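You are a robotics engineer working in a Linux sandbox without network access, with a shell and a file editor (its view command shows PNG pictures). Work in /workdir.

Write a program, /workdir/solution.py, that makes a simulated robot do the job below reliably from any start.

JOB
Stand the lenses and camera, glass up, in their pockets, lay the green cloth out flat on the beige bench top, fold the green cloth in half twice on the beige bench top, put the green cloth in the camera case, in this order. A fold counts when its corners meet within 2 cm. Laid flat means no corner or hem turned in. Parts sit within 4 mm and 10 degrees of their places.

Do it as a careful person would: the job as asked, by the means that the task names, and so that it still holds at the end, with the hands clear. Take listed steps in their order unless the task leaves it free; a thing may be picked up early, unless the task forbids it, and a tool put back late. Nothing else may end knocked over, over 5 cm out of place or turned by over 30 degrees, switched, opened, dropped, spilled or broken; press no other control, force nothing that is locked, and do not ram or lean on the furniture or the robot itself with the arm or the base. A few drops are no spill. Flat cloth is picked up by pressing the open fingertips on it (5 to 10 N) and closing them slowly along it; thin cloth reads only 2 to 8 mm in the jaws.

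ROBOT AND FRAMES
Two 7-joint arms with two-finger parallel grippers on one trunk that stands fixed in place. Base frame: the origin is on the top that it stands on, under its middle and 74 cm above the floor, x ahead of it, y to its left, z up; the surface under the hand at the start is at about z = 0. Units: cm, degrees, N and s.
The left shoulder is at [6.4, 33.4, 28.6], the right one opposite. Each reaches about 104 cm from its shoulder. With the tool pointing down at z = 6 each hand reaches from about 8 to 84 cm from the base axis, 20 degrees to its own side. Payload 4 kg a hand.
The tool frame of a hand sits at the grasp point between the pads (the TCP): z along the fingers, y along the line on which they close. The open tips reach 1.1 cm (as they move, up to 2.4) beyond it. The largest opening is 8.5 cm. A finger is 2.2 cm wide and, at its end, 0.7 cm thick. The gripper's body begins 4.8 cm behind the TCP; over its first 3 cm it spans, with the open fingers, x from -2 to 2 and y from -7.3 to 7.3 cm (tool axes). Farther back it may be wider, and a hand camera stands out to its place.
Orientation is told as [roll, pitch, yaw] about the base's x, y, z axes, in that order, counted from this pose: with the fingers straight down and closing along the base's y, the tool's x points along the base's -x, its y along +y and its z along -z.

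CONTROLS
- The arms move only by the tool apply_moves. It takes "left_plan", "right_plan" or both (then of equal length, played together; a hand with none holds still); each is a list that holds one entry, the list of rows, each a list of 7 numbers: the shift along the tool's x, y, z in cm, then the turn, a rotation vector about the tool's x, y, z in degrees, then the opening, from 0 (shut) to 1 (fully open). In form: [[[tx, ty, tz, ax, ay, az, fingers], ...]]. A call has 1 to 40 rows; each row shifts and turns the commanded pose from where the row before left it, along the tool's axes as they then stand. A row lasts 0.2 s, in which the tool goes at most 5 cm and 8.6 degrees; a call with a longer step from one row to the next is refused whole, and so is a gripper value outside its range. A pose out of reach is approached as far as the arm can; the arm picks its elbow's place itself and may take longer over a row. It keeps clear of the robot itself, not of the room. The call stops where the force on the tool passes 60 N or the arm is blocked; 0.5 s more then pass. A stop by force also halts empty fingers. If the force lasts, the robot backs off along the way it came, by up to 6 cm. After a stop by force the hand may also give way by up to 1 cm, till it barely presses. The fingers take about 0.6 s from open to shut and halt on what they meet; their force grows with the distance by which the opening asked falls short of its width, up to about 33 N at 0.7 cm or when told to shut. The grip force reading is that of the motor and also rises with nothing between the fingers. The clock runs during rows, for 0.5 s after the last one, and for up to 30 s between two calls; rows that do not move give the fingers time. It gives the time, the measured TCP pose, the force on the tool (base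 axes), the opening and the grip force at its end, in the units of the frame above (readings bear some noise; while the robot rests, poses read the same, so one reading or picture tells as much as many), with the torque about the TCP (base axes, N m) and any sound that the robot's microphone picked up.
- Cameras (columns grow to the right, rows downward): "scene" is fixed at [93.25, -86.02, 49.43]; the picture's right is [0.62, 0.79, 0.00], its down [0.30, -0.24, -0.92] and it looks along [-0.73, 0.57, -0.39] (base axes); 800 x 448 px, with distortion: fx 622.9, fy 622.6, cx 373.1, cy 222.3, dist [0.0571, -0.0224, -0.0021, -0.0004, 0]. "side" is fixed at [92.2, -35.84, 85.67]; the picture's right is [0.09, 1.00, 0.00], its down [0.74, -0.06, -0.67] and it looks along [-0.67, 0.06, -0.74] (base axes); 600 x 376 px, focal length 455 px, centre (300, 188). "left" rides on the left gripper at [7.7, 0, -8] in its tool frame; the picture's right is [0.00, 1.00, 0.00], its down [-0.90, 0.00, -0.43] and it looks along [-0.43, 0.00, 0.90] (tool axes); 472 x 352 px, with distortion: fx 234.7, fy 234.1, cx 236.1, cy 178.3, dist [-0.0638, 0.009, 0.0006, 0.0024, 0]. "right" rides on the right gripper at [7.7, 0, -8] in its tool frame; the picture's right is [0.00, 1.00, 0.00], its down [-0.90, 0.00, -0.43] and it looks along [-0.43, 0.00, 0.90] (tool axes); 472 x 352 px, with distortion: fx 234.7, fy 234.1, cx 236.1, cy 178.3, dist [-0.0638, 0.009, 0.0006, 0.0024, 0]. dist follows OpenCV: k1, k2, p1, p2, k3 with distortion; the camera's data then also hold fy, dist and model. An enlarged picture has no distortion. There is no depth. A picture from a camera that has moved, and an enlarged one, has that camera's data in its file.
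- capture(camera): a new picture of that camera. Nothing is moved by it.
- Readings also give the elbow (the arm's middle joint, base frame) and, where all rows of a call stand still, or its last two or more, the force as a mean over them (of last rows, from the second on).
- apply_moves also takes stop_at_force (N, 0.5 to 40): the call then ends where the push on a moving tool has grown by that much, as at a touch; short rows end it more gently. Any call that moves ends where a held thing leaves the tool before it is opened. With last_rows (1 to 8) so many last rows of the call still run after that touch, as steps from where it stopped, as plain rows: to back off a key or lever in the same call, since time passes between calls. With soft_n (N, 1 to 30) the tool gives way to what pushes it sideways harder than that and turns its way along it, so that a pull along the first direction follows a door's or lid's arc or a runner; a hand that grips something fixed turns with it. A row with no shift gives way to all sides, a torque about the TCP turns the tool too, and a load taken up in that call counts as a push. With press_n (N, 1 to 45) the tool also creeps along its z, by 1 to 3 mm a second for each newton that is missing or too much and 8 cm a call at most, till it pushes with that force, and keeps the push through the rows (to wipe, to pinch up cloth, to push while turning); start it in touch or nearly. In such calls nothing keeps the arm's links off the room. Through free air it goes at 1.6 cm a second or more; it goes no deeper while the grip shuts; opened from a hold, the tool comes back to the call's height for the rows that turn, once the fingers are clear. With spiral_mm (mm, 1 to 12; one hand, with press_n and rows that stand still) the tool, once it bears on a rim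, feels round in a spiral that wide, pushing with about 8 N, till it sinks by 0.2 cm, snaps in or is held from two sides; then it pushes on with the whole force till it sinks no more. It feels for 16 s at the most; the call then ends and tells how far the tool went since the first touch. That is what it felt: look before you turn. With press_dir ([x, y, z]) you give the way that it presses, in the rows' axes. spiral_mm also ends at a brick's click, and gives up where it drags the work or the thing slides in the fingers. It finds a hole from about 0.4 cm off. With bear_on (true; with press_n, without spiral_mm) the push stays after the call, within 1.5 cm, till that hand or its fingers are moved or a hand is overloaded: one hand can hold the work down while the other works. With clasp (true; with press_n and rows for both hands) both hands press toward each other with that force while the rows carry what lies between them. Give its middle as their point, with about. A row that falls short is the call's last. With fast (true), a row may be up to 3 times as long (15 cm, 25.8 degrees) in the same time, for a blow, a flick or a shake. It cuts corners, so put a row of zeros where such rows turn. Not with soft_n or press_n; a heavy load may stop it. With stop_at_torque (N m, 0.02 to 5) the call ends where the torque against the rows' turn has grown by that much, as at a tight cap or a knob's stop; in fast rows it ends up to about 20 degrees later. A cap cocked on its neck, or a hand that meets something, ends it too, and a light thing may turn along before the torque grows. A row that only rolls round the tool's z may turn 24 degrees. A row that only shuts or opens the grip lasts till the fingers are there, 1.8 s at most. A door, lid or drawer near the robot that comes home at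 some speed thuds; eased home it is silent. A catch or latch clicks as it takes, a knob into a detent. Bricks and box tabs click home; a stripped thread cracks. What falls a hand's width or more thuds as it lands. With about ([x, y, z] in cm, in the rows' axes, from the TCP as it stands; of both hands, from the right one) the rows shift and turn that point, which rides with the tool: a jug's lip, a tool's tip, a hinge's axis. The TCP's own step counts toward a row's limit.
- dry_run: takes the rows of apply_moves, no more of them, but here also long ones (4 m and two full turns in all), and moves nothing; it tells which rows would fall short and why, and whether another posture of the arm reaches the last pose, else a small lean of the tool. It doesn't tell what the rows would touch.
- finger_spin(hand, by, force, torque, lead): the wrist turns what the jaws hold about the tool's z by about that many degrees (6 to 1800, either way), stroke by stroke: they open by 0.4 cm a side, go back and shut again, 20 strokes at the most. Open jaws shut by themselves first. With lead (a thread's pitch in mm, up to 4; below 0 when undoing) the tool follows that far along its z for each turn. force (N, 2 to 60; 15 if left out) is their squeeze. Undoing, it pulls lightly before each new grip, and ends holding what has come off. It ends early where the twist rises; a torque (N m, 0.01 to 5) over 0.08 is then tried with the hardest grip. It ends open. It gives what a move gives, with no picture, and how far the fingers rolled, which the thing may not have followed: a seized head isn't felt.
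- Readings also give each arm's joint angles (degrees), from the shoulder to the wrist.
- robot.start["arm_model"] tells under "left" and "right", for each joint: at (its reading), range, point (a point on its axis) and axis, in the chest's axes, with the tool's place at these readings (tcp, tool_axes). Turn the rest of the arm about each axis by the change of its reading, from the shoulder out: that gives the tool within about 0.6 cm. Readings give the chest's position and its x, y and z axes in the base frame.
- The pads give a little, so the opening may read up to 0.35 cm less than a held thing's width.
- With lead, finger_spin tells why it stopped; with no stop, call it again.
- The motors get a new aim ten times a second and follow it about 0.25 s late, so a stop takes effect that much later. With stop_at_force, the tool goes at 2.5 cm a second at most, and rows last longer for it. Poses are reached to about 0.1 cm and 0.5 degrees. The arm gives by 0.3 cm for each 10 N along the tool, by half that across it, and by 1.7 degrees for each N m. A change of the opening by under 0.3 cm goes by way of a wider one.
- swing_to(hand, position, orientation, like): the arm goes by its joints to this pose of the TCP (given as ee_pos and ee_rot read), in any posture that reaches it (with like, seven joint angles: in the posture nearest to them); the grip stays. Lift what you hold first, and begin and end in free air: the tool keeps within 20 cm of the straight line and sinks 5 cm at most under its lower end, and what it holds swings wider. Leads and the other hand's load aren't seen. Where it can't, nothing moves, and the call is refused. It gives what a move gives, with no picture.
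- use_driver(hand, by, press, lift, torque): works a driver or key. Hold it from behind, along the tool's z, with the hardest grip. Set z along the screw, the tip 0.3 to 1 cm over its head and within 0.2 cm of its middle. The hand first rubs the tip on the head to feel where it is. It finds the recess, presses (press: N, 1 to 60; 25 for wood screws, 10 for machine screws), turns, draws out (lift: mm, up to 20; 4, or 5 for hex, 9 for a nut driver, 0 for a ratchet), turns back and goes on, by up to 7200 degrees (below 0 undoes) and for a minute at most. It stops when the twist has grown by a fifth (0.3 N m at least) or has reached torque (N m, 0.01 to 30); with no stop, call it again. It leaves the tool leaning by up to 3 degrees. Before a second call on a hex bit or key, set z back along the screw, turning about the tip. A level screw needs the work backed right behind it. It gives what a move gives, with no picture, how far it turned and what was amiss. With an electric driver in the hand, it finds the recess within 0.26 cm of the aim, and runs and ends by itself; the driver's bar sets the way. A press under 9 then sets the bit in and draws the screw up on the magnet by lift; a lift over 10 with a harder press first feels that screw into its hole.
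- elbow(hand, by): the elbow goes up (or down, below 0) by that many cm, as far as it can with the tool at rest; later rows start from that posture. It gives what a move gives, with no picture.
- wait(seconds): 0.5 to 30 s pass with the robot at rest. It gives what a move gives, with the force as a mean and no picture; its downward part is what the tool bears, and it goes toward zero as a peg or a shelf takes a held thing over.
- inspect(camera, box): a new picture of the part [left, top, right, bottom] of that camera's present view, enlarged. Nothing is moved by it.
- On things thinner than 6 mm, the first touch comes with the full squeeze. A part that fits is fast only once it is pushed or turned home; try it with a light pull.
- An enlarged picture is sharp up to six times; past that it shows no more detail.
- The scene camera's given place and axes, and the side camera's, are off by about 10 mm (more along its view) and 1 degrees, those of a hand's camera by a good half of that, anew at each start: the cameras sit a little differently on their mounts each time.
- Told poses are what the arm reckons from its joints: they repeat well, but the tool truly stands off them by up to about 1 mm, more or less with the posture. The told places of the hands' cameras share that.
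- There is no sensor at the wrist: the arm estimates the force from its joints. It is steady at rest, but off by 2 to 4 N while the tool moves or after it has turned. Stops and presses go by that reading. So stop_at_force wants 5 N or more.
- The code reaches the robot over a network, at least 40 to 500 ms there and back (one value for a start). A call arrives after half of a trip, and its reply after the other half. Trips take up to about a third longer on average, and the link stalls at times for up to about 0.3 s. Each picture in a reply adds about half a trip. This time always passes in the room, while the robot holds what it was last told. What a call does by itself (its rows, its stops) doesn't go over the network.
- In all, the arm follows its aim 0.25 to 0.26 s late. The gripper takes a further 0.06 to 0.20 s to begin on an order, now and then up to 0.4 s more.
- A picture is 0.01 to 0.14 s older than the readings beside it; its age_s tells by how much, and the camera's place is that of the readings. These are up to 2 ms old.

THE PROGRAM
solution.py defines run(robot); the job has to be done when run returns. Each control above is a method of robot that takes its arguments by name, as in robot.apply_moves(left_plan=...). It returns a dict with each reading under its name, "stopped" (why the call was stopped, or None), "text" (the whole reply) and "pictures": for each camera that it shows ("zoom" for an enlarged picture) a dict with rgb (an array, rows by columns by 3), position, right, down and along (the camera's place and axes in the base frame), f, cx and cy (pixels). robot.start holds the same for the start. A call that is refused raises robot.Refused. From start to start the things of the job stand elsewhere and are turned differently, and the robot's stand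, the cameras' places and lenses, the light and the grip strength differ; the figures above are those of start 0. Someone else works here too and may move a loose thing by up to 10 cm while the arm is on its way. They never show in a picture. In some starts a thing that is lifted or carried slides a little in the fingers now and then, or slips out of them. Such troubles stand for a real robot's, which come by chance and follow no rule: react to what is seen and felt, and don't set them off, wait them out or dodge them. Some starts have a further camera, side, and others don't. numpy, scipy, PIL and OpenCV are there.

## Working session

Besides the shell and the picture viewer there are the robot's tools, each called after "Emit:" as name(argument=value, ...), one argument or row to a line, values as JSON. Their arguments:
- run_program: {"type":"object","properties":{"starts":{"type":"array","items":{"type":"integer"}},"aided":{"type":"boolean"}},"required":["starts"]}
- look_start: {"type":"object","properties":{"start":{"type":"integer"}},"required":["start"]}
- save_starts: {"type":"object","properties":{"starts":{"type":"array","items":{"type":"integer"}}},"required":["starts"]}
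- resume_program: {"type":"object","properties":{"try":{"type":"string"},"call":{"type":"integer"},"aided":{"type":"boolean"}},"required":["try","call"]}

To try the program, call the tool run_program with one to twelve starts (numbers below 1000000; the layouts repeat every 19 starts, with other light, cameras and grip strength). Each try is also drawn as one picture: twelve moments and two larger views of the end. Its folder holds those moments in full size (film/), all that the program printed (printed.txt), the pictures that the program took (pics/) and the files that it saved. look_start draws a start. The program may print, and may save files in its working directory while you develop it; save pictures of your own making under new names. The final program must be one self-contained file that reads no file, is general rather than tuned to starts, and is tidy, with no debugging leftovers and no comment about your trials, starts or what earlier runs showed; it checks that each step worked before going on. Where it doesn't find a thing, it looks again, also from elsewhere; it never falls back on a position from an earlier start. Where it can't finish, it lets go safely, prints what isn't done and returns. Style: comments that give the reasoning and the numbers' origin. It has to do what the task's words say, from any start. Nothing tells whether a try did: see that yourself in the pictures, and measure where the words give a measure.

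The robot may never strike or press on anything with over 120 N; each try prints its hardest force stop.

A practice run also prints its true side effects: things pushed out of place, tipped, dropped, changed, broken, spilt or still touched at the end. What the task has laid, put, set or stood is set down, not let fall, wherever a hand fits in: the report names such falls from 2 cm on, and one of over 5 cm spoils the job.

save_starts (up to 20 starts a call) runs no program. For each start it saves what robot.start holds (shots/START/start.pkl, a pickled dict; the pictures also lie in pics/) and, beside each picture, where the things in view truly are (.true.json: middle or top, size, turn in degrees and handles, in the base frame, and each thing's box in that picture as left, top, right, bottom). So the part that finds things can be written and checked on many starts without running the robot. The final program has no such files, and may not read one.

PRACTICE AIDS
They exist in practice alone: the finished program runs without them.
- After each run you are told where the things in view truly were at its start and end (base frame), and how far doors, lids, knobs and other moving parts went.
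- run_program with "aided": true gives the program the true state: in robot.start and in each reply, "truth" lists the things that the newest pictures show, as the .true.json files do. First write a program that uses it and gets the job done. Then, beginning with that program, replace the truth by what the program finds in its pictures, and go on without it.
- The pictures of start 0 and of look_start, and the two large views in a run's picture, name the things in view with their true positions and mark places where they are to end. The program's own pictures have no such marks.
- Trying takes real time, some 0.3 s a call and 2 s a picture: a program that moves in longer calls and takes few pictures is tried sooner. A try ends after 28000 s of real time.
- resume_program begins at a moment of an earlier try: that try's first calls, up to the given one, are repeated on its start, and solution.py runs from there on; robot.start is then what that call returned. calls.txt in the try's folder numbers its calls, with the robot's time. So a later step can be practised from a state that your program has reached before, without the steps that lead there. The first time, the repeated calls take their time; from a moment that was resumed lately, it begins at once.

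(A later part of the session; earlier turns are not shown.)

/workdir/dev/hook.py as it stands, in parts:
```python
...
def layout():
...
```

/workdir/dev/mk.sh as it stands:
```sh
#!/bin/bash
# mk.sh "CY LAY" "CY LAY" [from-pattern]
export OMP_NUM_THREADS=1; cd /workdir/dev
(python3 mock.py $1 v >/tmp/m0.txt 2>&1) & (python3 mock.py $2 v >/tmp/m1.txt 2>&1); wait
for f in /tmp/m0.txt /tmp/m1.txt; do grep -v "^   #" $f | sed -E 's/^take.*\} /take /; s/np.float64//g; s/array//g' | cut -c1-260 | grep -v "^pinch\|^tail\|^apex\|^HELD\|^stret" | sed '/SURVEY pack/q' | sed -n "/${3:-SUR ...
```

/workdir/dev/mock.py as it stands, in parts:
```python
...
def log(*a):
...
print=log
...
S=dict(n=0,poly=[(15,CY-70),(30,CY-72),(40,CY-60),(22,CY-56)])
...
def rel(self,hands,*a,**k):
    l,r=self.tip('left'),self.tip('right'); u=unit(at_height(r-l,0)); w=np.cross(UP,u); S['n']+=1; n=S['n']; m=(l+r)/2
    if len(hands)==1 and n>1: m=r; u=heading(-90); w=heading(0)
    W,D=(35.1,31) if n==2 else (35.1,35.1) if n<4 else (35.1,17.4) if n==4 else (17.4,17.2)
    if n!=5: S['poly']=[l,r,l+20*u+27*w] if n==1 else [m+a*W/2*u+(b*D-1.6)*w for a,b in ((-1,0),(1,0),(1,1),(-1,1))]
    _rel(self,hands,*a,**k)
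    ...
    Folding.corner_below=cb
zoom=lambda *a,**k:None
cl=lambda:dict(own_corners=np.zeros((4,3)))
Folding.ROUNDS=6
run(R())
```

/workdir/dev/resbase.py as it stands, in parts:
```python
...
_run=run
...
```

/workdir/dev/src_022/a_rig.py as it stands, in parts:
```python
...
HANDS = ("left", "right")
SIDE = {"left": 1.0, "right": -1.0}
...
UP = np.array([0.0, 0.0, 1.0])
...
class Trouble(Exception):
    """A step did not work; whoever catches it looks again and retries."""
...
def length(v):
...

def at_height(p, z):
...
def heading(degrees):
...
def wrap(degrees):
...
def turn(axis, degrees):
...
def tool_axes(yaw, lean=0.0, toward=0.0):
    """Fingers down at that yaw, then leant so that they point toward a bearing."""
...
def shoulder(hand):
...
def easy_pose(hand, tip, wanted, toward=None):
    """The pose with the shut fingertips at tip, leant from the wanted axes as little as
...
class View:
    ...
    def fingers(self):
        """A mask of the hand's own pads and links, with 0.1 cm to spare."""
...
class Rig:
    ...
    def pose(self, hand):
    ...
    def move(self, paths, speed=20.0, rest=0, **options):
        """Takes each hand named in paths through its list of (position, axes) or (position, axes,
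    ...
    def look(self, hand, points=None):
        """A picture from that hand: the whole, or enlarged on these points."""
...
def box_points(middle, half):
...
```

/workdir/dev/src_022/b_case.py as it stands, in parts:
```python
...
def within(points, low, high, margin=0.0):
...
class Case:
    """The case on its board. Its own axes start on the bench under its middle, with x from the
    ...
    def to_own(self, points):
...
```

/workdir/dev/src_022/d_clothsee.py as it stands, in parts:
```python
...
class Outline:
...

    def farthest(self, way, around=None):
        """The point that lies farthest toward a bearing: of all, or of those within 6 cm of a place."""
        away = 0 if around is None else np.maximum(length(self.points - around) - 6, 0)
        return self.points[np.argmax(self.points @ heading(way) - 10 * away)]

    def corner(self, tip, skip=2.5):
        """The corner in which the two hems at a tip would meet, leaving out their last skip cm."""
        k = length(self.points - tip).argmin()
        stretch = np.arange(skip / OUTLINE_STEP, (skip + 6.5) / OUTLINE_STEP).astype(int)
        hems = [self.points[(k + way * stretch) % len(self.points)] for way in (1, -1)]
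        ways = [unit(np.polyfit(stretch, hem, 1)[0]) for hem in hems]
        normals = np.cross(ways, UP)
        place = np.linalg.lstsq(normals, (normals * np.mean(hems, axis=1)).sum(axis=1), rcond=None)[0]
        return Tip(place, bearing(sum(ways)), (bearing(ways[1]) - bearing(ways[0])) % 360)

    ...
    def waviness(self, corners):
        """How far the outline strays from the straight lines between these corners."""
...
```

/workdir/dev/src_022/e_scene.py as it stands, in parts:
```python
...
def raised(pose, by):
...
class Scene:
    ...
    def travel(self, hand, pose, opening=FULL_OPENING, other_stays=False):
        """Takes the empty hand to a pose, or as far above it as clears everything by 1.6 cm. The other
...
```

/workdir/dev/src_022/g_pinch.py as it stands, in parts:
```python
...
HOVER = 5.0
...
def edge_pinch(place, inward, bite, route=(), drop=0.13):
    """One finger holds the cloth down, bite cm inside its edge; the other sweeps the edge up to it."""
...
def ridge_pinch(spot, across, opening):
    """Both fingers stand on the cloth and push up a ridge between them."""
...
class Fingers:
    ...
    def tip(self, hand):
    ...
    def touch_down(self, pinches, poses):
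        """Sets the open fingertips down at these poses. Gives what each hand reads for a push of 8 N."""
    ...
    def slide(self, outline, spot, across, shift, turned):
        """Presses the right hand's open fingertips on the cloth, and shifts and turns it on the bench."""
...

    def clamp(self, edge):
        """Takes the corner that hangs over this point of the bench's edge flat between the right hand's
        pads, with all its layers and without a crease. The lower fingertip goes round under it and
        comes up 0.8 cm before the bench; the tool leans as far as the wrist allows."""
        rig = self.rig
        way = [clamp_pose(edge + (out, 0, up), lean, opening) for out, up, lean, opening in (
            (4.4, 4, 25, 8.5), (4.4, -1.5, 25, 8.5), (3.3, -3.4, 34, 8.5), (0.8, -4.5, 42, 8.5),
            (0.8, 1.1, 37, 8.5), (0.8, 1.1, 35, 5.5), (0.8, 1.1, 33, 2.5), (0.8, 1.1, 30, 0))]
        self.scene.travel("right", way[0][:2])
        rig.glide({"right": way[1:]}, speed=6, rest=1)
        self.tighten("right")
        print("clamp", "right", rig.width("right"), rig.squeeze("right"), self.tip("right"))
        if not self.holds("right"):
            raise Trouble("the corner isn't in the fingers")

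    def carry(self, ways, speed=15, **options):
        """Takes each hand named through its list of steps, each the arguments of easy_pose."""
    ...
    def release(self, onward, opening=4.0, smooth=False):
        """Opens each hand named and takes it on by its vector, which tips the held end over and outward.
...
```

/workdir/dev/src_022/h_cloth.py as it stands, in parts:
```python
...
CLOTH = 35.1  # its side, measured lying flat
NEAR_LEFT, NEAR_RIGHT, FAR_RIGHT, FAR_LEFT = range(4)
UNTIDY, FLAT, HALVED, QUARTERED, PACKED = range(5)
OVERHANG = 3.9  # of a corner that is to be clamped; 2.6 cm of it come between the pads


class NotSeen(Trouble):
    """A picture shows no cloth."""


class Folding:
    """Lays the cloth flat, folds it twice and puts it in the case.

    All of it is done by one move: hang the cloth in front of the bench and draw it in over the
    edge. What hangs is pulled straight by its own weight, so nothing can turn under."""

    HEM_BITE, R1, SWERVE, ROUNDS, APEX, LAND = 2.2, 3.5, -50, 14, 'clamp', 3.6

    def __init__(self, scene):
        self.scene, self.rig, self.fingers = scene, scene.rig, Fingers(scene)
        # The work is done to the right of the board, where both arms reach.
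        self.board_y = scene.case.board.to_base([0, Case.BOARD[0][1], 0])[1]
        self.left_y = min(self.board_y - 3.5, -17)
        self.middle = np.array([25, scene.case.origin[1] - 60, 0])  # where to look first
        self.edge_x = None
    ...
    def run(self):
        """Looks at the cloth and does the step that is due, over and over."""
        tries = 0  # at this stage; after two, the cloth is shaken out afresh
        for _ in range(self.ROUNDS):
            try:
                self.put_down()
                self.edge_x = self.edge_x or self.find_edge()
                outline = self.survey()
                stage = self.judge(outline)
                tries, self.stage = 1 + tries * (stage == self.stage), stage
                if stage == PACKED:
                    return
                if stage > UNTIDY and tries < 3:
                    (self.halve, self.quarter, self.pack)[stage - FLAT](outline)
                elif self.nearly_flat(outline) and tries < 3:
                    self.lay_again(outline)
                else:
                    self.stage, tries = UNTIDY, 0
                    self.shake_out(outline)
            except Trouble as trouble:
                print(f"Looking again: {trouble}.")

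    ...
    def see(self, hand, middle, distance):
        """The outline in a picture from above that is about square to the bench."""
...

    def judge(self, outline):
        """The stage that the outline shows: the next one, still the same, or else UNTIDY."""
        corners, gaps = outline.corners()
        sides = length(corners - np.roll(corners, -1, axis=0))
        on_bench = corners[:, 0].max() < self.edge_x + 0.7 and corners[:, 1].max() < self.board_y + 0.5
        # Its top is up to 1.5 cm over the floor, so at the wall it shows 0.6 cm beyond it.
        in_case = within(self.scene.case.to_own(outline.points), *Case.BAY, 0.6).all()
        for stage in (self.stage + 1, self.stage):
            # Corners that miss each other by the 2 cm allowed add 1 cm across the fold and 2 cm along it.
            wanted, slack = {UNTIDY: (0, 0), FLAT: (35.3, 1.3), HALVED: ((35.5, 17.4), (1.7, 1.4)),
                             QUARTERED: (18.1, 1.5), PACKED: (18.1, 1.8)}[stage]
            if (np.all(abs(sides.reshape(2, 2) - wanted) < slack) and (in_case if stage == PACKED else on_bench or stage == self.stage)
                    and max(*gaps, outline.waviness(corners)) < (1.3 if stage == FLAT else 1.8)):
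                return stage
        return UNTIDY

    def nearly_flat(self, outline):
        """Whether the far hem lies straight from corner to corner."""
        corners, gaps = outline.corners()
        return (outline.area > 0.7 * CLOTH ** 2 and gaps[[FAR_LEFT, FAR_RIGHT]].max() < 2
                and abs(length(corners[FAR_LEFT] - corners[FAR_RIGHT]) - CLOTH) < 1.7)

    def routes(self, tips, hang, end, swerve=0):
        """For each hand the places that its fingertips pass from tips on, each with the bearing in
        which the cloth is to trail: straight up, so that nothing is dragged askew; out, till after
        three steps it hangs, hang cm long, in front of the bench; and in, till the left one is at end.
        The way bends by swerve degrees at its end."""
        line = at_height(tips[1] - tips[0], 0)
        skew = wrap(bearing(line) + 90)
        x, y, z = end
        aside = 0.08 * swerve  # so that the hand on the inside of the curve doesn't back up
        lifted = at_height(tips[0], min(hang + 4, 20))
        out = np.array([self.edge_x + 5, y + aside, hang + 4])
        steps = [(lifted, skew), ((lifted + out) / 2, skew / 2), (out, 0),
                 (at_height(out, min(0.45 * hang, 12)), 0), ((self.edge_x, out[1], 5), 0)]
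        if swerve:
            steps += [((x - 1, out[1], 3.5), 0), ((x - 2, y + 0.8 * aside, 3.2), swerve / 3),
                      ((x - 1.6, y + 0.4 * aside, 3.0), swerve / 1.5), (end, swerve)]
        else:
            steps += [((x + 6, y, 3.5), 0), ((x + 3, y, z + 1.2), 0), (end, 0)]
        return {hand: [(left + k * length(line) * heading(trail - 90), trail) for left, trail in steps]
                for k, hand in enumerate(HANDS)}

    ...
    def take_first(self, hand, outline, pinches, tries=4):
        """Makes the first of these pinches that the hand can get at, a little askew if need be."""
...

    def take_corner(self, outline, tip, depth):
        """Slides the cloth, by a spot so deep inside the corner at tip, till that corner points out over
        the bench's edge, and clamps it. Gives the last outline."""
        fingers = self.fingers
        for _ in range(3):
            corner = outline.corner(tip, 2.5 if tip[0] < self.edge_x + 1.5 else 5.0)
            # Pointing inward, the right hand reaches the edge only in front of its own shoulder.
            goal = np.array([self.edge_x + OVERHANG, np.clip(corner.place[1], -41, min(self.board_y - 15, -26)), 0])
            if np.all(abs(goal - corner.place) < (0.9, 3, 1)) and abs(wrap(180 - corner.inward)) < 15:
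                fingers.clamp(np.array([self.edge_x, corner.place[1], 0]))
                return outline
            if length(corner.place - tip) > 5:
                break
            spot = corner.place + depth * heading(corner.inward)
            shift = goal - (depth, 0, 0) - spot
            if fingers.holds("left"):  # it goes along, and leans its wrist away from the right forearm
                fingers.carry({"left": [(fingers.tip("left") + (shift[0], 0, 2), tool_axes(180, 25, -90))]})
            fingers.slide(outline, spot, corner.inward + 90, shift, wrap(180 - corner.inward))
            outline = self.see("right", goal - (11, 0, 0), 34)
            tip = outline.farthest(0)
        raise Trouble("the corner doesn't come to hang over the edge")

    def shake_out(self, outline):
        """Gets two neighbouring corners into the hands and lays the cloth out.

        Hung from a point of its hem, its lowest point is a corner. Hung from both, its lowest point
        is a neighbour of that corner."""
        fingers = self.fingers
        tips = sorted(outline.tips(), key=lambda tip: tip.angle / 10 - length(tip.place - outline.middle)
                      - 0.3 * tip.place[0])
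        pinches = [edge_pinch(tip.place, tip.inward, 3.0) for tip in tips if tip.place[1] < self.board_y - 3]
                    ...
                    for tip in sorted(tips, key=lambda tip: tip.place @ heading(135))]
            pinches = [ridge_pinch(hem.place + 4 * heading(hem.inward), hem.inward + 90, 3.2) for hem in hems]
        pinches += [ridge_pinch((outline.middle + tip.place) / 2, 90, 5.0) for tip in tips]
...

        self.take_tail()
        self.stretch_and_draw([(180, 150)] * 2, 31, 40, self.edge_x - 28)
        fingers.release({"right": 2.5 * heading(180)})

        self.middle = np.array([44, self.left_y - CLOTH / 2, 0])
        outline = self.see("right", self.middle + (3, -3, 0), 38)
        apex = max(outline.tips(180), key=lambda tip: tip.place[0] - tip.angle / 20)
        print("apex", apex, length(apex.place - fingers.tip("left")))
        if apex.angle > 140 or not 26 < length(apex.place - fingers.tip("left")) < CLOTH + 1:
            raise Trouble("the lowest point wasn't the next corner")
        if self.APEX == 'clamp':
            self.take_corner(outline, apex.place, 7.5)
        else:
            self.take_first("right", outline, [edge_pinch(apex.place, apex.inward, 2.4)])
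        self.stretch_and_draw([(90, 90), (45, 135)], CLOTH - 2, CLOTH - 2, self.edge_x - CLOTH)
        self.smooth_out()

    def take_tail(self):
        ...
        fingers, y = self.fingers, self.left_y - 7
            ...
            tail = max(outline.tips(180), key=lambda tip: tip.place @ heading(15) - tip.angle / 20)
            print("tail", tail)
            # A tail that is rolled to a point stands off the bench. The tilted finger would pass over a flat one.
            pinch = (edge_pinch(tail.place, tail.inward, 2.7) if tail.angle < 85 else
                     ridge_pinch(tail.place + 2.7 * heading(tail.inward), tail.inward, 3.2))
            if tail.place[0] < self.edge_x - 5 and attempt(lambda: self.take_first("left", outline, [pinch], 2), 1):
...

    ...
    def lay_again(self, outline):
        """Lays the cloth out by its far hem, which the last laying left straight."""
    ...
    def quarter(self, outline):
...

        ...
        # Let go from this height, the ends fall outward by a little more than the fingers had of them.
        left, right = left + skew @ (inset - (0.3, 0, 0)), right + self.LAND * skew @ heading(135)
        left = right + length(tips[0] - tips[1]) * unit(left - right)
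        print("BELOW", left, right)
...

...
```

View /workdir/dev/m.png

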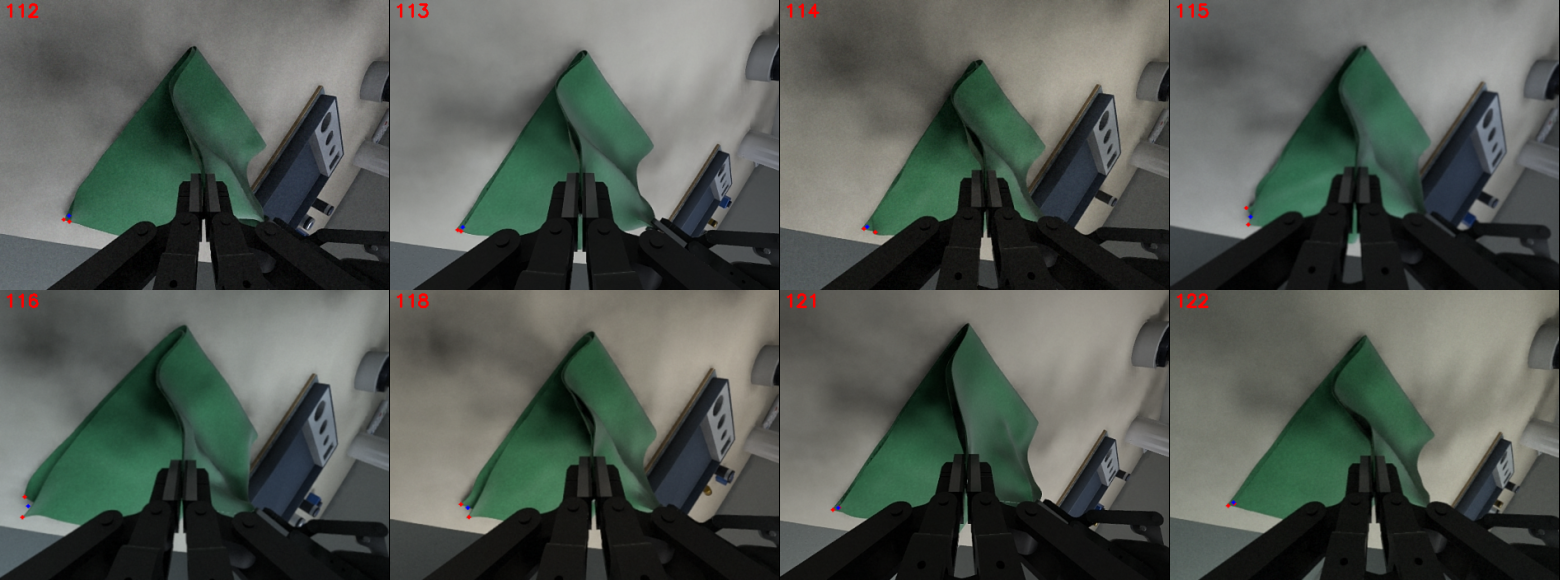

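```bash
cd /workdir; python3 - <<'E'
def sub(f,pairs):
    s=open(f).read()
    for a,b in pairs:
        assert s.count(a)==1,(f,a,s.count(a))
        s=s.replace(a,b)
    open(f,'w').write(s)
def between(f,a,b,new):
    s=open(f).read(); i=s.index(a); j=s.index(b,i); open(f,'w').write(s[:i]+new+s[j:])

between('src/d_clothsee.py','    def farthest(','    def corner(','''    def farthest(self, way, around=None):
        """The middle of the last 0.8 cm that stick out toward a bearing: of the whole outline, or within
        5 cm of a place. That is 0.4 cm inside a single corner, and between two that nearly meet."""
        away = 0 if around is None else np.maximum(length(self.points - around) - 5, 0)
        far = self.points @ heading(way) - 10 * away
        return self.points[(far > far.max() - 0.8) & (length(self.points - self.points[far.argmax()]) < 4)].mean(axis=0)

''')
sub('src/g_pinch.py',[
("""        comes up 0.8 cm before the bench; the tool leans as far as the wrist allows.\"\"\"""",
 """        comes up 0.8 cm before the bench; the tool leans as far as the wrist allows.\"\"\""""),
("(0.8, 1.1, 37, 8.5), (0.8, 1.1, 35, 5.5), (0.8, 1.1, 33, 2.5), (0.8, 1.1, 30, 0))]",
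 "(0.8, 1.1, 37, 8.5), (0.1, 1.1, 35, 5.5), (0.1, 1.1, 33, 2.5), (0.1, 1.1, 30, 0))]"),
("""    def clamp(self, edge):""",'''    def turn_round(self, middle, goal):
        """Presses the spread cloth at two spots of a diagonal and gives it a quarter turn to the left,
        while its middle goes to goal."""
        rig = self.rig
        ways = {hand: [easy_pose(hand, middle + min(2 * share, 1) * (goal - middle) + 0.4 * UP
                                 + SIDE[hand] * 14 * heading(45 + 90 * share), tool_axes(90 + 90 * share, lean, -90))
                       for share in np.linspace(0, 1, 7)] for hand, lean in (("right", 0), ("left", 15))}
        for hand, way in ways.items():
            self.scene.travel(hand, raised(way[0], HOVER), 0.5, other_stays=True)
        pushes = self.touch_down(dict.fromkeys(ways, ridge_pinch(middle, 0, 0.5)), {hand: way[0] for hand, way in ways.items()})
        rig.move({hand: [raised(pose, rig.pose(hand)[0][2] - way[0][0][2]) for pose in way[1:]] for hand, way in ways.items()},
                 speed=8, rest=1, press_n=float(np.mean(list(pushes.values()))))
        rig.move({hand: [raised(rig.pose(hand), 4)] for hand in HANDS}, speed=10)

    def clamp(self, edge):''')])

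f='src/h_cloth.py'
between(f,'    def nearly_flat(','    def routes(','''    def hem_lies_open(self, outline, ends):
        """Whether the cloth is spread, with the hem between these two corners straight and whole."""
        corners, gaps = outline.corners()
        return (outline.area > 0.7 * CLOTH ** 2 and gaps[ends].max() < 2
                and -0.7 < length(np.subtract(*corners[ends])) - CLOTH < 1.7)

''')
between(f,'    def take_corner(','    def shake_out(','''    def take_corner(self, outline, tip, depth):
        """Slides the cloth, by a spot so deep inside the corner at tip, till that corner points out over
        the bench's edge, and clamps it. Gives the outline as it then lay."""
        inward = outline.corner(tip).inward
        spot = outline.farthest(inward + 180, tip) + (depth - 0.4) * heading(inward)
        # Pointing inward, the right hand reaches the edge only in front of its own shoulder.
        goal = np.array([self.edge_x + OVERHANG, np.clip(tip[1], -41, min(self.board_y - 15, -26)), 0])
        self.fingers.slide(outline, spot, inward + 90, goal - (depth, 0, 0) - spot, wrap(180 - inward))
        outline = self.see("right", goal - (11, 0, 0), 34)
        beyond = outline.points[outline.points[:, 0] > self.edge_x, 1]
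        print("beyond", len(beyond) and np.ptp(beyond), outline.points[:, 0].max() - self.edge_x)
        if not len(beyond) or not OVERHANG < np.ptp(beyond) < 3.3 * OVERHANG:  # a square corner is twice as wide as long
            raise Trouble("the corner doesn't come to hang over the edge")
        self.fingers.clamp(np.array([self.edge_x, beyond.mean(), 0]))
        return outline

''')
sub(f,[
("OVERHANG = 3.9  # of a corner that is to be clamped; 2.6 cm of it come between the pads",
 "OVERHANG = 3.1  # of a corner that is to be clamped: from 3.5 cm on it droops, and the pads would fold it"),
("    HEM_BITE, R1, SWERVE, ROUNDS, APEX, LAND = 2.2, 3.5, -50, 14, 'clamp', 3.6","    HEM_BITE, R1, SWERVE, ROUNDS = 2.2, 3.5, -50, 24"),
("""                elif self.nearly_flat(outline) and tries < 3:
                    self.lay_again(outline)
""","""                elif self.hem_lies_open(outline, [FAR_LEFT, FAR_RIGHT]) and tries < 5:
                    self.lay_again(outline)
                elif self.hem_lies_open(outline, [NEAR_RIGHT, FAR_RIGHT]) and tries < 4:
                    # Laying opens a hem only if it hangs lowest. The corners pass the board on a circle of 25 cm.
                    self.middle = np.array([36, self.left_y - 22.5, 0])
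                    self.fingers.turn_round(outline.middle, self.middle)
"""),
("""        fingers.release({"right": 2.5 * heading(180)})

""","""        fingers.release({"right": 2.5 * heading(180)})
        # The left hand gives slack for the slide, and leans its wrist away from the right forearm.
        fingers.carry({"left": [(fingers.tip("left") + (7, 0, 2), tool_axes(180, 25, -90))]})

"""),
("not 26 < length(apex.place - fingers.tip(\"left\"))","not 18 < length(apex.place - fingers.tip(\"left\"))"),
("""        if self.APEX == 'clamp':
            self.take_corner(outline, apex.place, 7.5)
        else:
            self.take_first("right", outline, [edge_pinch(apex.place, apex.inward, 2.4)])
""","""        self.take_corner(outline, apex.place, 7.5)
"""),
("""            print("tail", tail)
""","""            print("tail", tail)
            if length(tail.place - at_height(fingers.tip("right"), 0)) < 17:  # side by side, the hands need 15 cm
                break
"""),
("""        left, right = left + skew @ (inset - (0.3, 0, 0)), right + self.LAND * skew @ heading(135)
""","""        left, right = left + skew @ (inset + (0.8, 0, 0)), right + skew @ (-2.55, 1.35, 0)
"""),
])
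between(f,'    def judge(','    def hem_lies_open(','''    def judge(self, outline):
        """The stage that the outline shows: the next one, still the same, or else UNTIDY."""
        corners, gaps = outline.corners()
        sides = length(corners - np.roll(corners, -1, axis=0))
        on_bench = corners[:, 0].max() < self.edge_x + 0.7 and corners[:, 1].max() < self.board_y + 0.5
        # Its top is up to 1.5 cm over the floor, so at the wall it shows 0.6 cm beyond it.
        if within(self.scene.case.to_own(outline.points), *Case.BAY, 0.6).all():
            # The corners were clamped together all the way; a layer that fell out would change the area.
            kept = self.stage == QUARTERED and 290 < outline.area < 345 and gaps[NEAR_LEFT] < 1.2
            return PACKED if kept else UNTIDY
        for stage in range(min(self.stage + on_bench, QUARTERED), max(self.stage, FLAT) - 1, -1):
            wanted, slack, stray = LOOKS[stage]
            if np.all(abs(sides.reshape(2, 2) - wanted) < slack) and max(*gaps, outline.waviness(corners)) < stray:
                return stage
        return UNTIDY

''')
sub(f,[("""

class NotSeen""","""# For each stage: the sides as they show in pictures, by how much they may be off, and how far the
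# outline may stray from them. Corners that miss each other by the 2 cm allowed add 1 cm across
# the fold, and leave a notch about as deep.
LOOKS = {FLAT: (35.3, 1.0, 1.3), HALVED: ((35.6, 17.7), (1.3, 1.0), 1.3), QUARTERED: (17.9, 1.2, 1.15)}


class NotSeen""")])
E
cat > dev/exp15.py <<'E'

_G=Fingers
class Fingers(_G):
    def peek(self,hand='right',at=None):
        self.rig.look(hand,box_points(self.tip(hand)+UP if at is None else at,3.5)); cl()
    def clamp(self,edge):
        log('CLAMP',edge); cl()
        try: _G.clamp(self,edge)
        finally: self.peek()
    def turn_round(self,*a):
        Folding.last='turn'; _G.turn_round(self,*a)
_F=Folding
class Folding(_F):
    last='heap'; forced=False; spin=False
    def hanging(self):
        f=self.fingers
        if self.last in('quarter',): log('HELD',self.last,[f.tip(h).round(2).tolist() for h in HANDS]); f.peek()
    def corner_below(self,hand):
        c=_F.corner_below(self,hand); log('corner',hand,c); cl(); return c
    def hem_lies_open(self,o,ends):
        if self.spin: self.spin=False; return False
        return _F.hem_lies_open(self,o,ends)
    def judge(self,o):
        s=_F.judge(self,o); t=cl(); c,g=o.corners(); k=np.array(t['own_corners']); D=np.sort(length(k[:,None]-k),axis=1)
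        log('SURVEY',self.last,'->',s,'miss %.1f'%(D[:,1].max() if self.last=='halve' else D.max()),'area %.0f'%o.area,'gaps',g,'sides',length(c-np.roll(c,-1,0)),'wav %.2f'%o.waviness(c),c[:,:2].round(1).tolist())
        T=_t.time()-_T0
        if not self.forced:
            if KEY%2==0 and s==FLAT and self.last=='shake_out' and T<TMAX-1700: self.forced=self.spin=True; s=0; log('Looking again: FORCED')
            if KEY%2==1 and s==QUARTERED and T<TMAX-1200: self.forced=True; s=0; log('Looking again: FORCED')
        if T>TMAX and s<QUARTERED or s==0 and T>TMAX-300: raise SystemExit
        return s
def _w(n):
    def f(self,*a):
        Folding.last=n; return getattr(_F,n)(self,*a)
    setattr(Folding,n,f)
for n in 'shake_out lay_again halve quarter pack'.split(): _w(n)
def go(robot):
    global KEY
    for t in robot.start.get('truth',[]):
        if 'centre' in t: _TR[t['name']]=t
    KEY=layout(); _run(robot); log('END')
TMAX=3200
E
cd dev; python3 - <<'E'
s=open('mock.py').read()
s=s.replace("zoom=lambda","Folding.spin=False; _j=Folding.judge\ndef jj(self,o):\n    s=_j(self,o); self.spin=self.last=='shake_out'; self.forced=True; return s\nFolding.judge=jj\nif hasattr(Fingers,'turn_round'):\n    _tr=Fingers.turn_round\n    def tr(self,m,g): _tr(self,m,g); S['poly']=[at_height(q,0)-m+g for q in S['poly']]\n    Fingers.turn_round=tr\nzoom=lambda").replace("ROUNDS=6","ROUNDS=7")
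open('mock.py','w').write(s)
E
./b.sh 15; ./mk.sh "-9 0" "21 3"
```

```text
12:07:39
SURVEY heap -> 0
take 0.979822757207943 [(([-0.54,  1.6 ,  0.  ]), 108.6926186571612)]
take 21.653060601431395 [(([-19.64,  -4.2 ,   0.  ]), 107.36518156277882)]
  roll 18 left -70
take 1.2327946773111873 [(([ 0., -0.,  0.]), 179.4440999547412)]
beyond 4.405662744540258 3.027976416659776
CLAMP [ 57.5 -41.    0. ]
clamp right 0.25 30.0 [ 57.6 -41.    1.1]
  roll 32 left 91
  ! 35 ['shake_out', 'smooth_out', 'rel', 'release'] {'left': ((1.11), ([ 17., -26.,   3.]), ([ 80.,  45.,   0., 103.,  18.,   7.,  37.]))} gap 2.6 room 0.2 
  ! 36 ['survey', 'make_room', 'travel', 'glide'] {'left': ((1.09), ([ 17., -25.,  11.]), ([ 80.,  36.,   0., 103.,  10.,  13.,  45.]))} gap 2.6 room 8.0 
SURVEY shake_out -> 0
take 1.2008961736611636 [(([ 0., -0.,  0.]), 180.0)]
take 21.653060601431388 [(([-19.64,  -4.2 ,   0.  ]), 107.36518156277904)]
  roll 52 left -70
take 1.0922690463281164 [(([ 0., -0.,  0.]), -134.9999999999999)]
beyond 6.132955351114433 3.060552771549226
CLAMP [ 57.5 -41.    0. ]
clamp right 0.25 30.0 [ 57.6 -41.    1.1]
  roll 66 left 91
  ! 69 ['shake_out', 'smooth_out', 'rel', 'release'] {'left': ((1.11), ([ 17., -26.,   3.]), ([ 80.,  45.,   0., 103.,  18.,   7.,  37.]))} gap 2.6 room 0.2 
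  ! 70 ['survey', 'make_room', 'travel', 'glide'] {'left': ((1.09), ([ 17., -25.,  11.]), ([ 80.,  36.,   0., 103.,  10.,  13.,  45.]))} gap 2.6 room 8.0 
SURVEY shake_out -> 0
take 1.8506097091935465 [(([ 0., -0.,  0.]), 180.0)]
take 21.653060601431395 [(([-19.64,  -4.2 ,   0.  ]), 107.36518156277882)]
  roll 87 left -70
take 1.7881445785585426 [(([ 0., -0.,  0.]), 135.00000000000028)]
beyond 6.13295675120068 3.073502823865695
CLAMP [ 57.5 -41.    0. ]
clamp right 0.25 30.0 [ 57.6 -41.    1.1]
  roll 101 left 91
  ! 104 ['shake_out', 'smooth_out', 'rel', 'release'] {'left': ((1.11), ([ 17., -26.,   3.]), ([ 80.,  45.,   0., 103.,  18.,   7.,  37.]))} gap 2.6 room 0.2 
  ! 105 ['survey', 'make_room', 'travel', 'glide'] {'left': ((1.09), ([ 17., -25.,  11.]), ([ 80.,  36.,   0., 103.,  10.,  13.,  45.]))} gap 2.6 room 8.0 
SURVEY shake_out -> 0
take 2.221868735606775 [(([ 0.,  4., -0.]), 180.0)]
take 21.653060601431395 [(([-19.64,  -4.2 ,   0.  ]), 107.36518156277896)]
  roll 122 left -70
take 1.4098275146545098 [(([ 0., -0.,  0.]), -134.9999999999999)]
beyond 6.274229023497412 3.083044011577705
CLAMP [ 57.5  -40.93   0.  ]
clamp right 0.25 30.0 [ 57.6  -40.93   1.1 ]
  roll 136 left 91
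  ! 139 ['shake_out', 'smooth_out', 'rel', 'release'] {'left': ((1.11), ([ 17., -26.,   3.]), ([ 80.,  45.,   0., 103.,  18.,   7.,  37.]))} gap 2.6 room 0.2 
  ! 140 ['survey', 'make_room', 'travel', 'glide'] {'left': ((1.09), ([ 17., -25.,  11.]), ([ 80.,  36.,   0., 103.,  10.,  13.,  45.]))} gap 2.6 room 8.0 
SURVEY shake_out -> 0
take 2.221868735606778 [(([ 0.,  4., -0.]), 180.0)]
take 21.653060601431395 [(([-19.64,  -4.2 ,   0.  ]), 107.36518156277896)]
  roll 157 left -70
take 1.409827514654509 [(([ 0., -0.,  0.]), -134.9999999999999)]
beyond 6.274229023497419 3.0830440115777265
CLAMP [ 57.5  -40.93   0.  ]
clamp right 0.25 30.0 [ 57.6  -40.93   1.1 ]
  roll 171 left 91
  ! 174 ['shake_out', 'smooth_out', 'rel', 'release'] {'left': ((1.11), ([ 17., -26.,   3.]), ([ 80.,  45.,   0., 103.,  18.,   7.,  37.]))} gap 2.6 room 0.2 
  ! 175 ['survey', 'make_room', 'travel', 'glide'] {'left': ((1.09), ([ 17., -25.,  11.]), ([ 80.,  36.,   0., 103.,  10.,  13.,  45.]))} gap 2.6 room 8.0 
SURVEY shake_out -> 0
take 2.221868735606775 [(([ 0.,  4., -0.]), 180.0)]
take 21.653060601431395 [(([-19.64,  -4.2 ,   0.  ]), 107.36518156277882)]
  roll 192 left -70
take 1.4098275146545052 [(([ 0., -0.,  0.]), -134.9999999999999)]
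beyond 6.274229023497433 3.0829094313728476
CLAMP [ 57.5  -40.93   0.  ]
clamp right 0.25 30.0 [ 57.6  -40.93   1.1 ]
  roll 206 left 91
  ! 209 ['shake_out', 'smooth_out', 'rel', 'release'] {'left': ((1.11), ([ 17., -26.,   3.]), ([ 80.,  45.,   0., 103.,  18.,   7.,  37.]))} gap 2.6 room 0.2 
  ! 210 ['survey', 'make_room', 'travel', 'glide'] {'left': ((1.09), ([ 17., -25.,  11.]), ([ 80.,  36.,   0., 103.,  10.,  13.,  45.]))} gap 2.6 room 8.0 
SURVEY shake_out -> 0
take 2.221868735606773 [(([-0.,  4.,  0.]), -179.99999999999963)]
take 21.65306060143139 [(([-19.64,  -4.2 ,   0.  ]), 107.36518156277901)]
  roll 227 left -70
take 1.409827514654504 [(([ 0., -0.,  0.]), -134.99999999999991)]
beyond 6.274379847484852 3.0828750639107128
CLAMP [ 57.5  -40.93   0.  ]
clamp right 0.25 30.0 [ 57.6  -40.93   1.1 ]
  roll 241 left 91
  ! 244 ['shake_out', 'smooth_out', 'rel', 'release'] {'left': ((1.11), ([ 17., -26.,   3.]), ([ 80.,  45.,   0., 103.,  18.,   7.,  37.]))} gap 2.6 room 0.2 
  ! 245 ['<lambda>', 'park', 'travel', 'glide'] {'left': ((1.09), ([ 17., -25.,  11.]), ([ 80.,  36.,   0., 103.,  10.,  13.,  45.]))} gap 2.6 room 8.0 
  ! 247 ['<lambda>', 'park', 'travel', 'glide'] {'right': ((1.03), ([ 30., -37.,  30.]), ([-15.,  -7.,   0., 115.,  -4.,  73.,   8.]))} gap 37.2 room 14.2 
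Not done: laying the cloth flat; the first fold; the second fold; putting the cloth in the case.
END

SURVEY heap -> 0
take 1.6606924219062442 [(([-0.54,  1.6 ,  0.  ]), 108.69261865716118)]
take 4.976454663979391 [(([-8.18, -0.62,  0.  ]), 107.17186944714592)]
  roll 18 left -72
take 1.319909018581423 [(([ 0., -0.,  0.]), 179.44409995474098)]
beyond 4.40566274454023 3.0281994906649032
CLAMP [ 57.5  -39.07   0.  ]
clamp right 0.25 30.0 [ 57.6  -39.07   1.1 ]
  roll 32 left 90
SURVEY shake_out -> 0
take 1.3020370436306152 [(([ 0., -0.,  0.]), 180.0)]
take 4.976454663979388 [(([-8.18, -0.62,  0.  ]), 107.17186944714618)]
  roll 52 left -72
take 0.9689519991890243 [(([ 0., -0.,  0.]), -134.9999999999999)]
beyond 6.132881434013022 3.0604333865692013
CLAMP [ 57.5  -40.77   0.  ]
clamp right 0.25 30.0 [ 57.6  -40.77   1.1 ]
  roll 66 left 90
SURVEY shake_out -> 0
take 2.192005155099674 [(([ 0.,  4., -0.]), 180.0)]
take 4.976454663979394 [(([-8.18, -0.62,  0.  ]), 107.17186944714615)]
  roll 87 left -72
take 2.1622804837609917 [(([ 2.83,  2.83, -0.  ]), 135.00000000000003)]
beyond 6.13280766726011 3.073746575830114
CLAMP [ 57.5 -41.    0. ]
clamp right 0.25 30.0 [ 57.6 -41.    1.1]
  roll 101 left 90
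SURVEY shake_out -> 0
take 2.2622601659916164 [(([ 0.,  4., -0.]), 179.99999999999963)]
take 4.976454663979389 [(([-8.18, -0.62,  0.  ]), 107.17186944714621)]
  roll 122 left -72
take 1.4838827283984168 [(([ 0., -0.,  0.]), -134.99999999999994)]
beyond 6.274229023497398 3.082909431372876
CLAMP [ 57.5  -40.93   0.  ]
clamp right 0.25 30.0 [ 57.6  -40.93   1.1 ]
  roll 136 left 90
SURVEY shake_out -> 0
take 2.2622601659916115 [(([ 0.,  4., -0.]), 179.99999999999963)]
take 4.976454663979389 [(([-8.18, -0.62,  0.  ]), 107.17186944714621)]
  roll 157 left -72
take 1.483882728398412 [(([ 0., -0.,  0.]), -134.99999999999997)]
beyond 6.274229023497398 3.0830440115777122
CLAMP [ 57.5  -40.93   0.  ]
clamp right 0.25 30.0 [ 57.6  -40.93   1.1 ]
  roll 171 left 90
SURVEY shake_out -> 0
take 2.2622601659916075 [(([ 0.,  4., -0.]), 179.99999999999963)]
take 4.976454663979388 [(([-8.18, -0.62,  0.  ]), 107.17186944714625)]
  roll 192 left -72
take 1.4838827283984137 [(([ 0., -0.,  0.]), -134.99999999999997)]
beyond 6.274379847484816 3.0827395404363997
CLAMP [ 57.5  -40.93   0.  ]
clamp right 0.25 30.0 [ 57.6  -40.93   1.1 ]
  roll 206 left 90
SURVEY shake_out -> 0
take 2.2622601659916084 [(([ 0.,  4., -0.]), 179.99999999999963)]
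take 4.976454663979394 [(([-8.18, -0.62,  0.  ]), 107.17186944714615)]
  roll 227 left -72
take 1.4838827283984137 [(([ 0., -0.,  0.]), -134.99999999999994)]
beyond 6.274229023497398 3.0829094313728618
CLAMP [ 57.5  -40.93   0.  ]
clamp right 0.25 30.0 [ 57.6  -40.93   1.1 ]
  roll 241 left 90
Not done: laying the cloth flat; the first fold; the second fold; putting the cloth in the case.
END
```

```bash
cd /workdir/dev; python3 - <<'E'
s=open('mock.py').read()
s=s.replace("(35.1,31) if n==2","(33,35.1) if n==2").replace("self.spin=self.last=='shake_out'; ","").replace("[at_height(q,0)-m+g for","[turn(UP,90)@(at_height(q,0)-m)+g for")
open('mock.py','w').write(s)
E
sed -i 's/\^stret"/^stret\\|^take\\|^beyond\\|^clamp\\|roll"/' mk.sh; ./mk.sh "-9 0" "21 3" | head -50
```

```text
SURVEY heap -> 0
CLAMP [ 57.5 -41.    0. ]
  ! 35 ['shake_out', 'smooth_out', 'rel', 'release'] {'left': ((1.11), ([ 17., -26.,   3.]), ([ 80.,  45.,   0., 103.,  18.,   7.,  37.]))} gap 2.6 room 0.2 
  ! 36 ['survey', 'make_room', 'travel', 'glide'] {'left': ((1.09), ([ 17., -25.,  11.]), ([ 80.,  36.,   0., 103.,  10.,  13.,  45.]))} gap 2.6 room 8.0 
SURVEY shake_out -> 0
  ! 45 ['run', 'run', 'put_down'] {} gap 1.5 room 7.7 (11, ([ 27., -31.,  44.]), 17, ([ 18., -40.,  47.]), ([ 26., -37.,  13.]), ([-10.,   1.,   0.]))
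SURVEY turn -> 0
  ! 59 ['lay_again', 'smooth_out', 'rel', 'release'] {'left': ((1.03), ([ 18., -25.,   3.]), ([ 74.,  47.,   0.,  99., -30.,  15.,  43.]))} gap 5.2 room 0.2 
SURVEY lay_again -> 1
SURVEY halve -> 2
CLAMP [ 57.5  -36.62   0.  ]
BELOW [ 53.97 -28.     0.  ] [ 53.45 -40.65   0.  ]
SURVEY quarter -> 3
CLAMP [ 57.5 -41.    0. ]
SURVEY pack -> 3

SURVEY heap -> 0
CLAMP [ 57.5  -39.07   0.  ]
SURVEY shake_out -> 0
SURVEY turn -> 0
SURVEY lay_again -> 1
SURVEY halve -> 2
CLAMP [ 57.5  -29.12   0.  ]
BELOW [ 53.97 -20.5    0.  ] [ 53.45 -33.15   0.  ]
SURVEY quarter -> 3
CLAMP [ 57.5  -33.78   0.  ]
  ! 106 ['f', 'pack', 'rel', 'release'] {'right': ((1.03), ([31., 29., 11.]), ([ 75.,  68.,   0.,  29.,  15.,  90., -31.]))} gap 4.1 room 1.2 
  ! 108 ['see', 'look_at', 'travel', 'glide'] {'right': ((1.03), ([32., 28., 13.]), ([ 74.,  61.,   0.,  41.,  16.,  83., -41.]))} gap 4.1 room 6.5 
SURVEY pack -> 3
```

```bash
cd /workdir; cat > dev/ed.py <<'E'
def sub(f,pairs):
    f='/workdir/'+f; s=open(f).read()
    for a,b in pairs:
        assert s.count(a)==1,(f,a,s.count(a))
        s=s.replace(a,b)
    open(f,'w').write(s)
def between(f,a,b,new):
    f='/workdir/'+f; s=open(f).read(); i=s.index(a); j=s.index(b,i); open(f,'w').write(s[:i]+new+s[j:])
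E
cd dev; python3 - <<'E'
from ed import *
sub('src/g_pinch.py',[('("left", 15))','("left", 20))'),("[raised(rig.pose(hand), 4)] for hand in HANDS}, speed=10)","[raised(rig.pose(hand), 7)] for hand in HANDS}, speed=10)")])
sub('src/h_cloth.py',[("""        on_bench = corners[:, 0].max() < self.edge_x + 0.7 and corners[:, 1].max() < self.board_y + 0.5
""",""),
("""        for stage in range(min(self.stage + on_bench, QUARTERED), max(self.stage, FLAT) - 1, -1):
            wanted, slack, stray = LOOKS[stage]
            if np.all(abs(sides.reshape(2, 2) - wanted) < slack) and max(*gaps, outline.waviness(corners)) < stray:
                return stage
""","""        may_advance = corners[:, 0].max() < self.edge_x + 0.7  # a step counts only on the bench top
        for stage, (wanted, slack, stray) in LOOKS.items():
            if (0 <= stage - self.stage <= may_advance and corners[:, 1].max() < self.board_y + 0.5
                    and np.all(abs(sides.reshape(2, 2) - wanted) < slack) and max(*gaps, outline.waviness(corners)) < stray):
                return stage
""")])
E
./b.sh 15; ./mk.sh "-9 0" "21 3" | head -50
```

```text
12:08:34
SURVEY heap -> 0
CLAMP [ 57.5 -41.    0. ]
  ! 35 ['shake_out', 'smooth_out', 'rel', 'release'] {'left': ((1.11), ([ 17., -26.,   3.]), ([ 80.,  45.,   0., 103.,  18.,   7.,  37.]))} gap 2.6 room 0.2 
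  ! 36 ['survey', 'make_room', 'travel', 'glide'] {'left': ((1.09), ([ 17., -25.,  11.]), ([ 80.,  36.,   0., 103.,  10.,  13.,  45.]))} gap 2.6 room 8.0 
SURVEY shake_out -> 0
SURVEY turn -> 0
  ! 57 ['lay_again', 'smooth_out', 'rel', 'release'] {'left': ((1.03), ([ 18., -25.,   3.]), ([ 74.,  47.,   0.,  99., -30.,  15.,  43.]))} gap 5.2 room 0.2 
SURVEY lay_again -> 1
SURVEY halve -> 2
CLAMP [ 57.5  -36.62   0.  ]
BELOW [ 53.97 -28.     0.  ] [ 53.45 -40.65   0.  ]
SURVEY quarter -> 3
CLAMP [ 57.5 -41.    0. ]
SURVEY pack -> 0

SURVEY heap -> 0
CLAMP [ 57.5  -39.07   0.  ]
SURVEY shake_out -> 0
SURVEY turn -> 0
SURVEY lay_again -> 1
SURVEY halve -> 2
CLAMP [ 57.5  -29.12   0.  ]
BELOW [ 53.97 -20.5    0.  ] [ 53.45 -33.15   0.  ]
SURVEY quarter -> 3
CLAMP [ 57.5  -33.78   0.  ]
  ! 104 ['f', 'pack', 'rel', 'release'] {'right': ((1.03), ([31., 29., 11.]), ([ 75.,  68.,   0.,  29.,  15.,  90., -31.]))} gap 4.1 room 1.2 
  ! 106 ['see', 'look_at', 'travel', 'glide'] {'right': ((1.03), ([32., 28., 13.]), ([ 74.,  61.,   0.,  41.,  16.,  83., -41.]))} gap 4.1 room 6.5 
SURVEY pack -> 0
```

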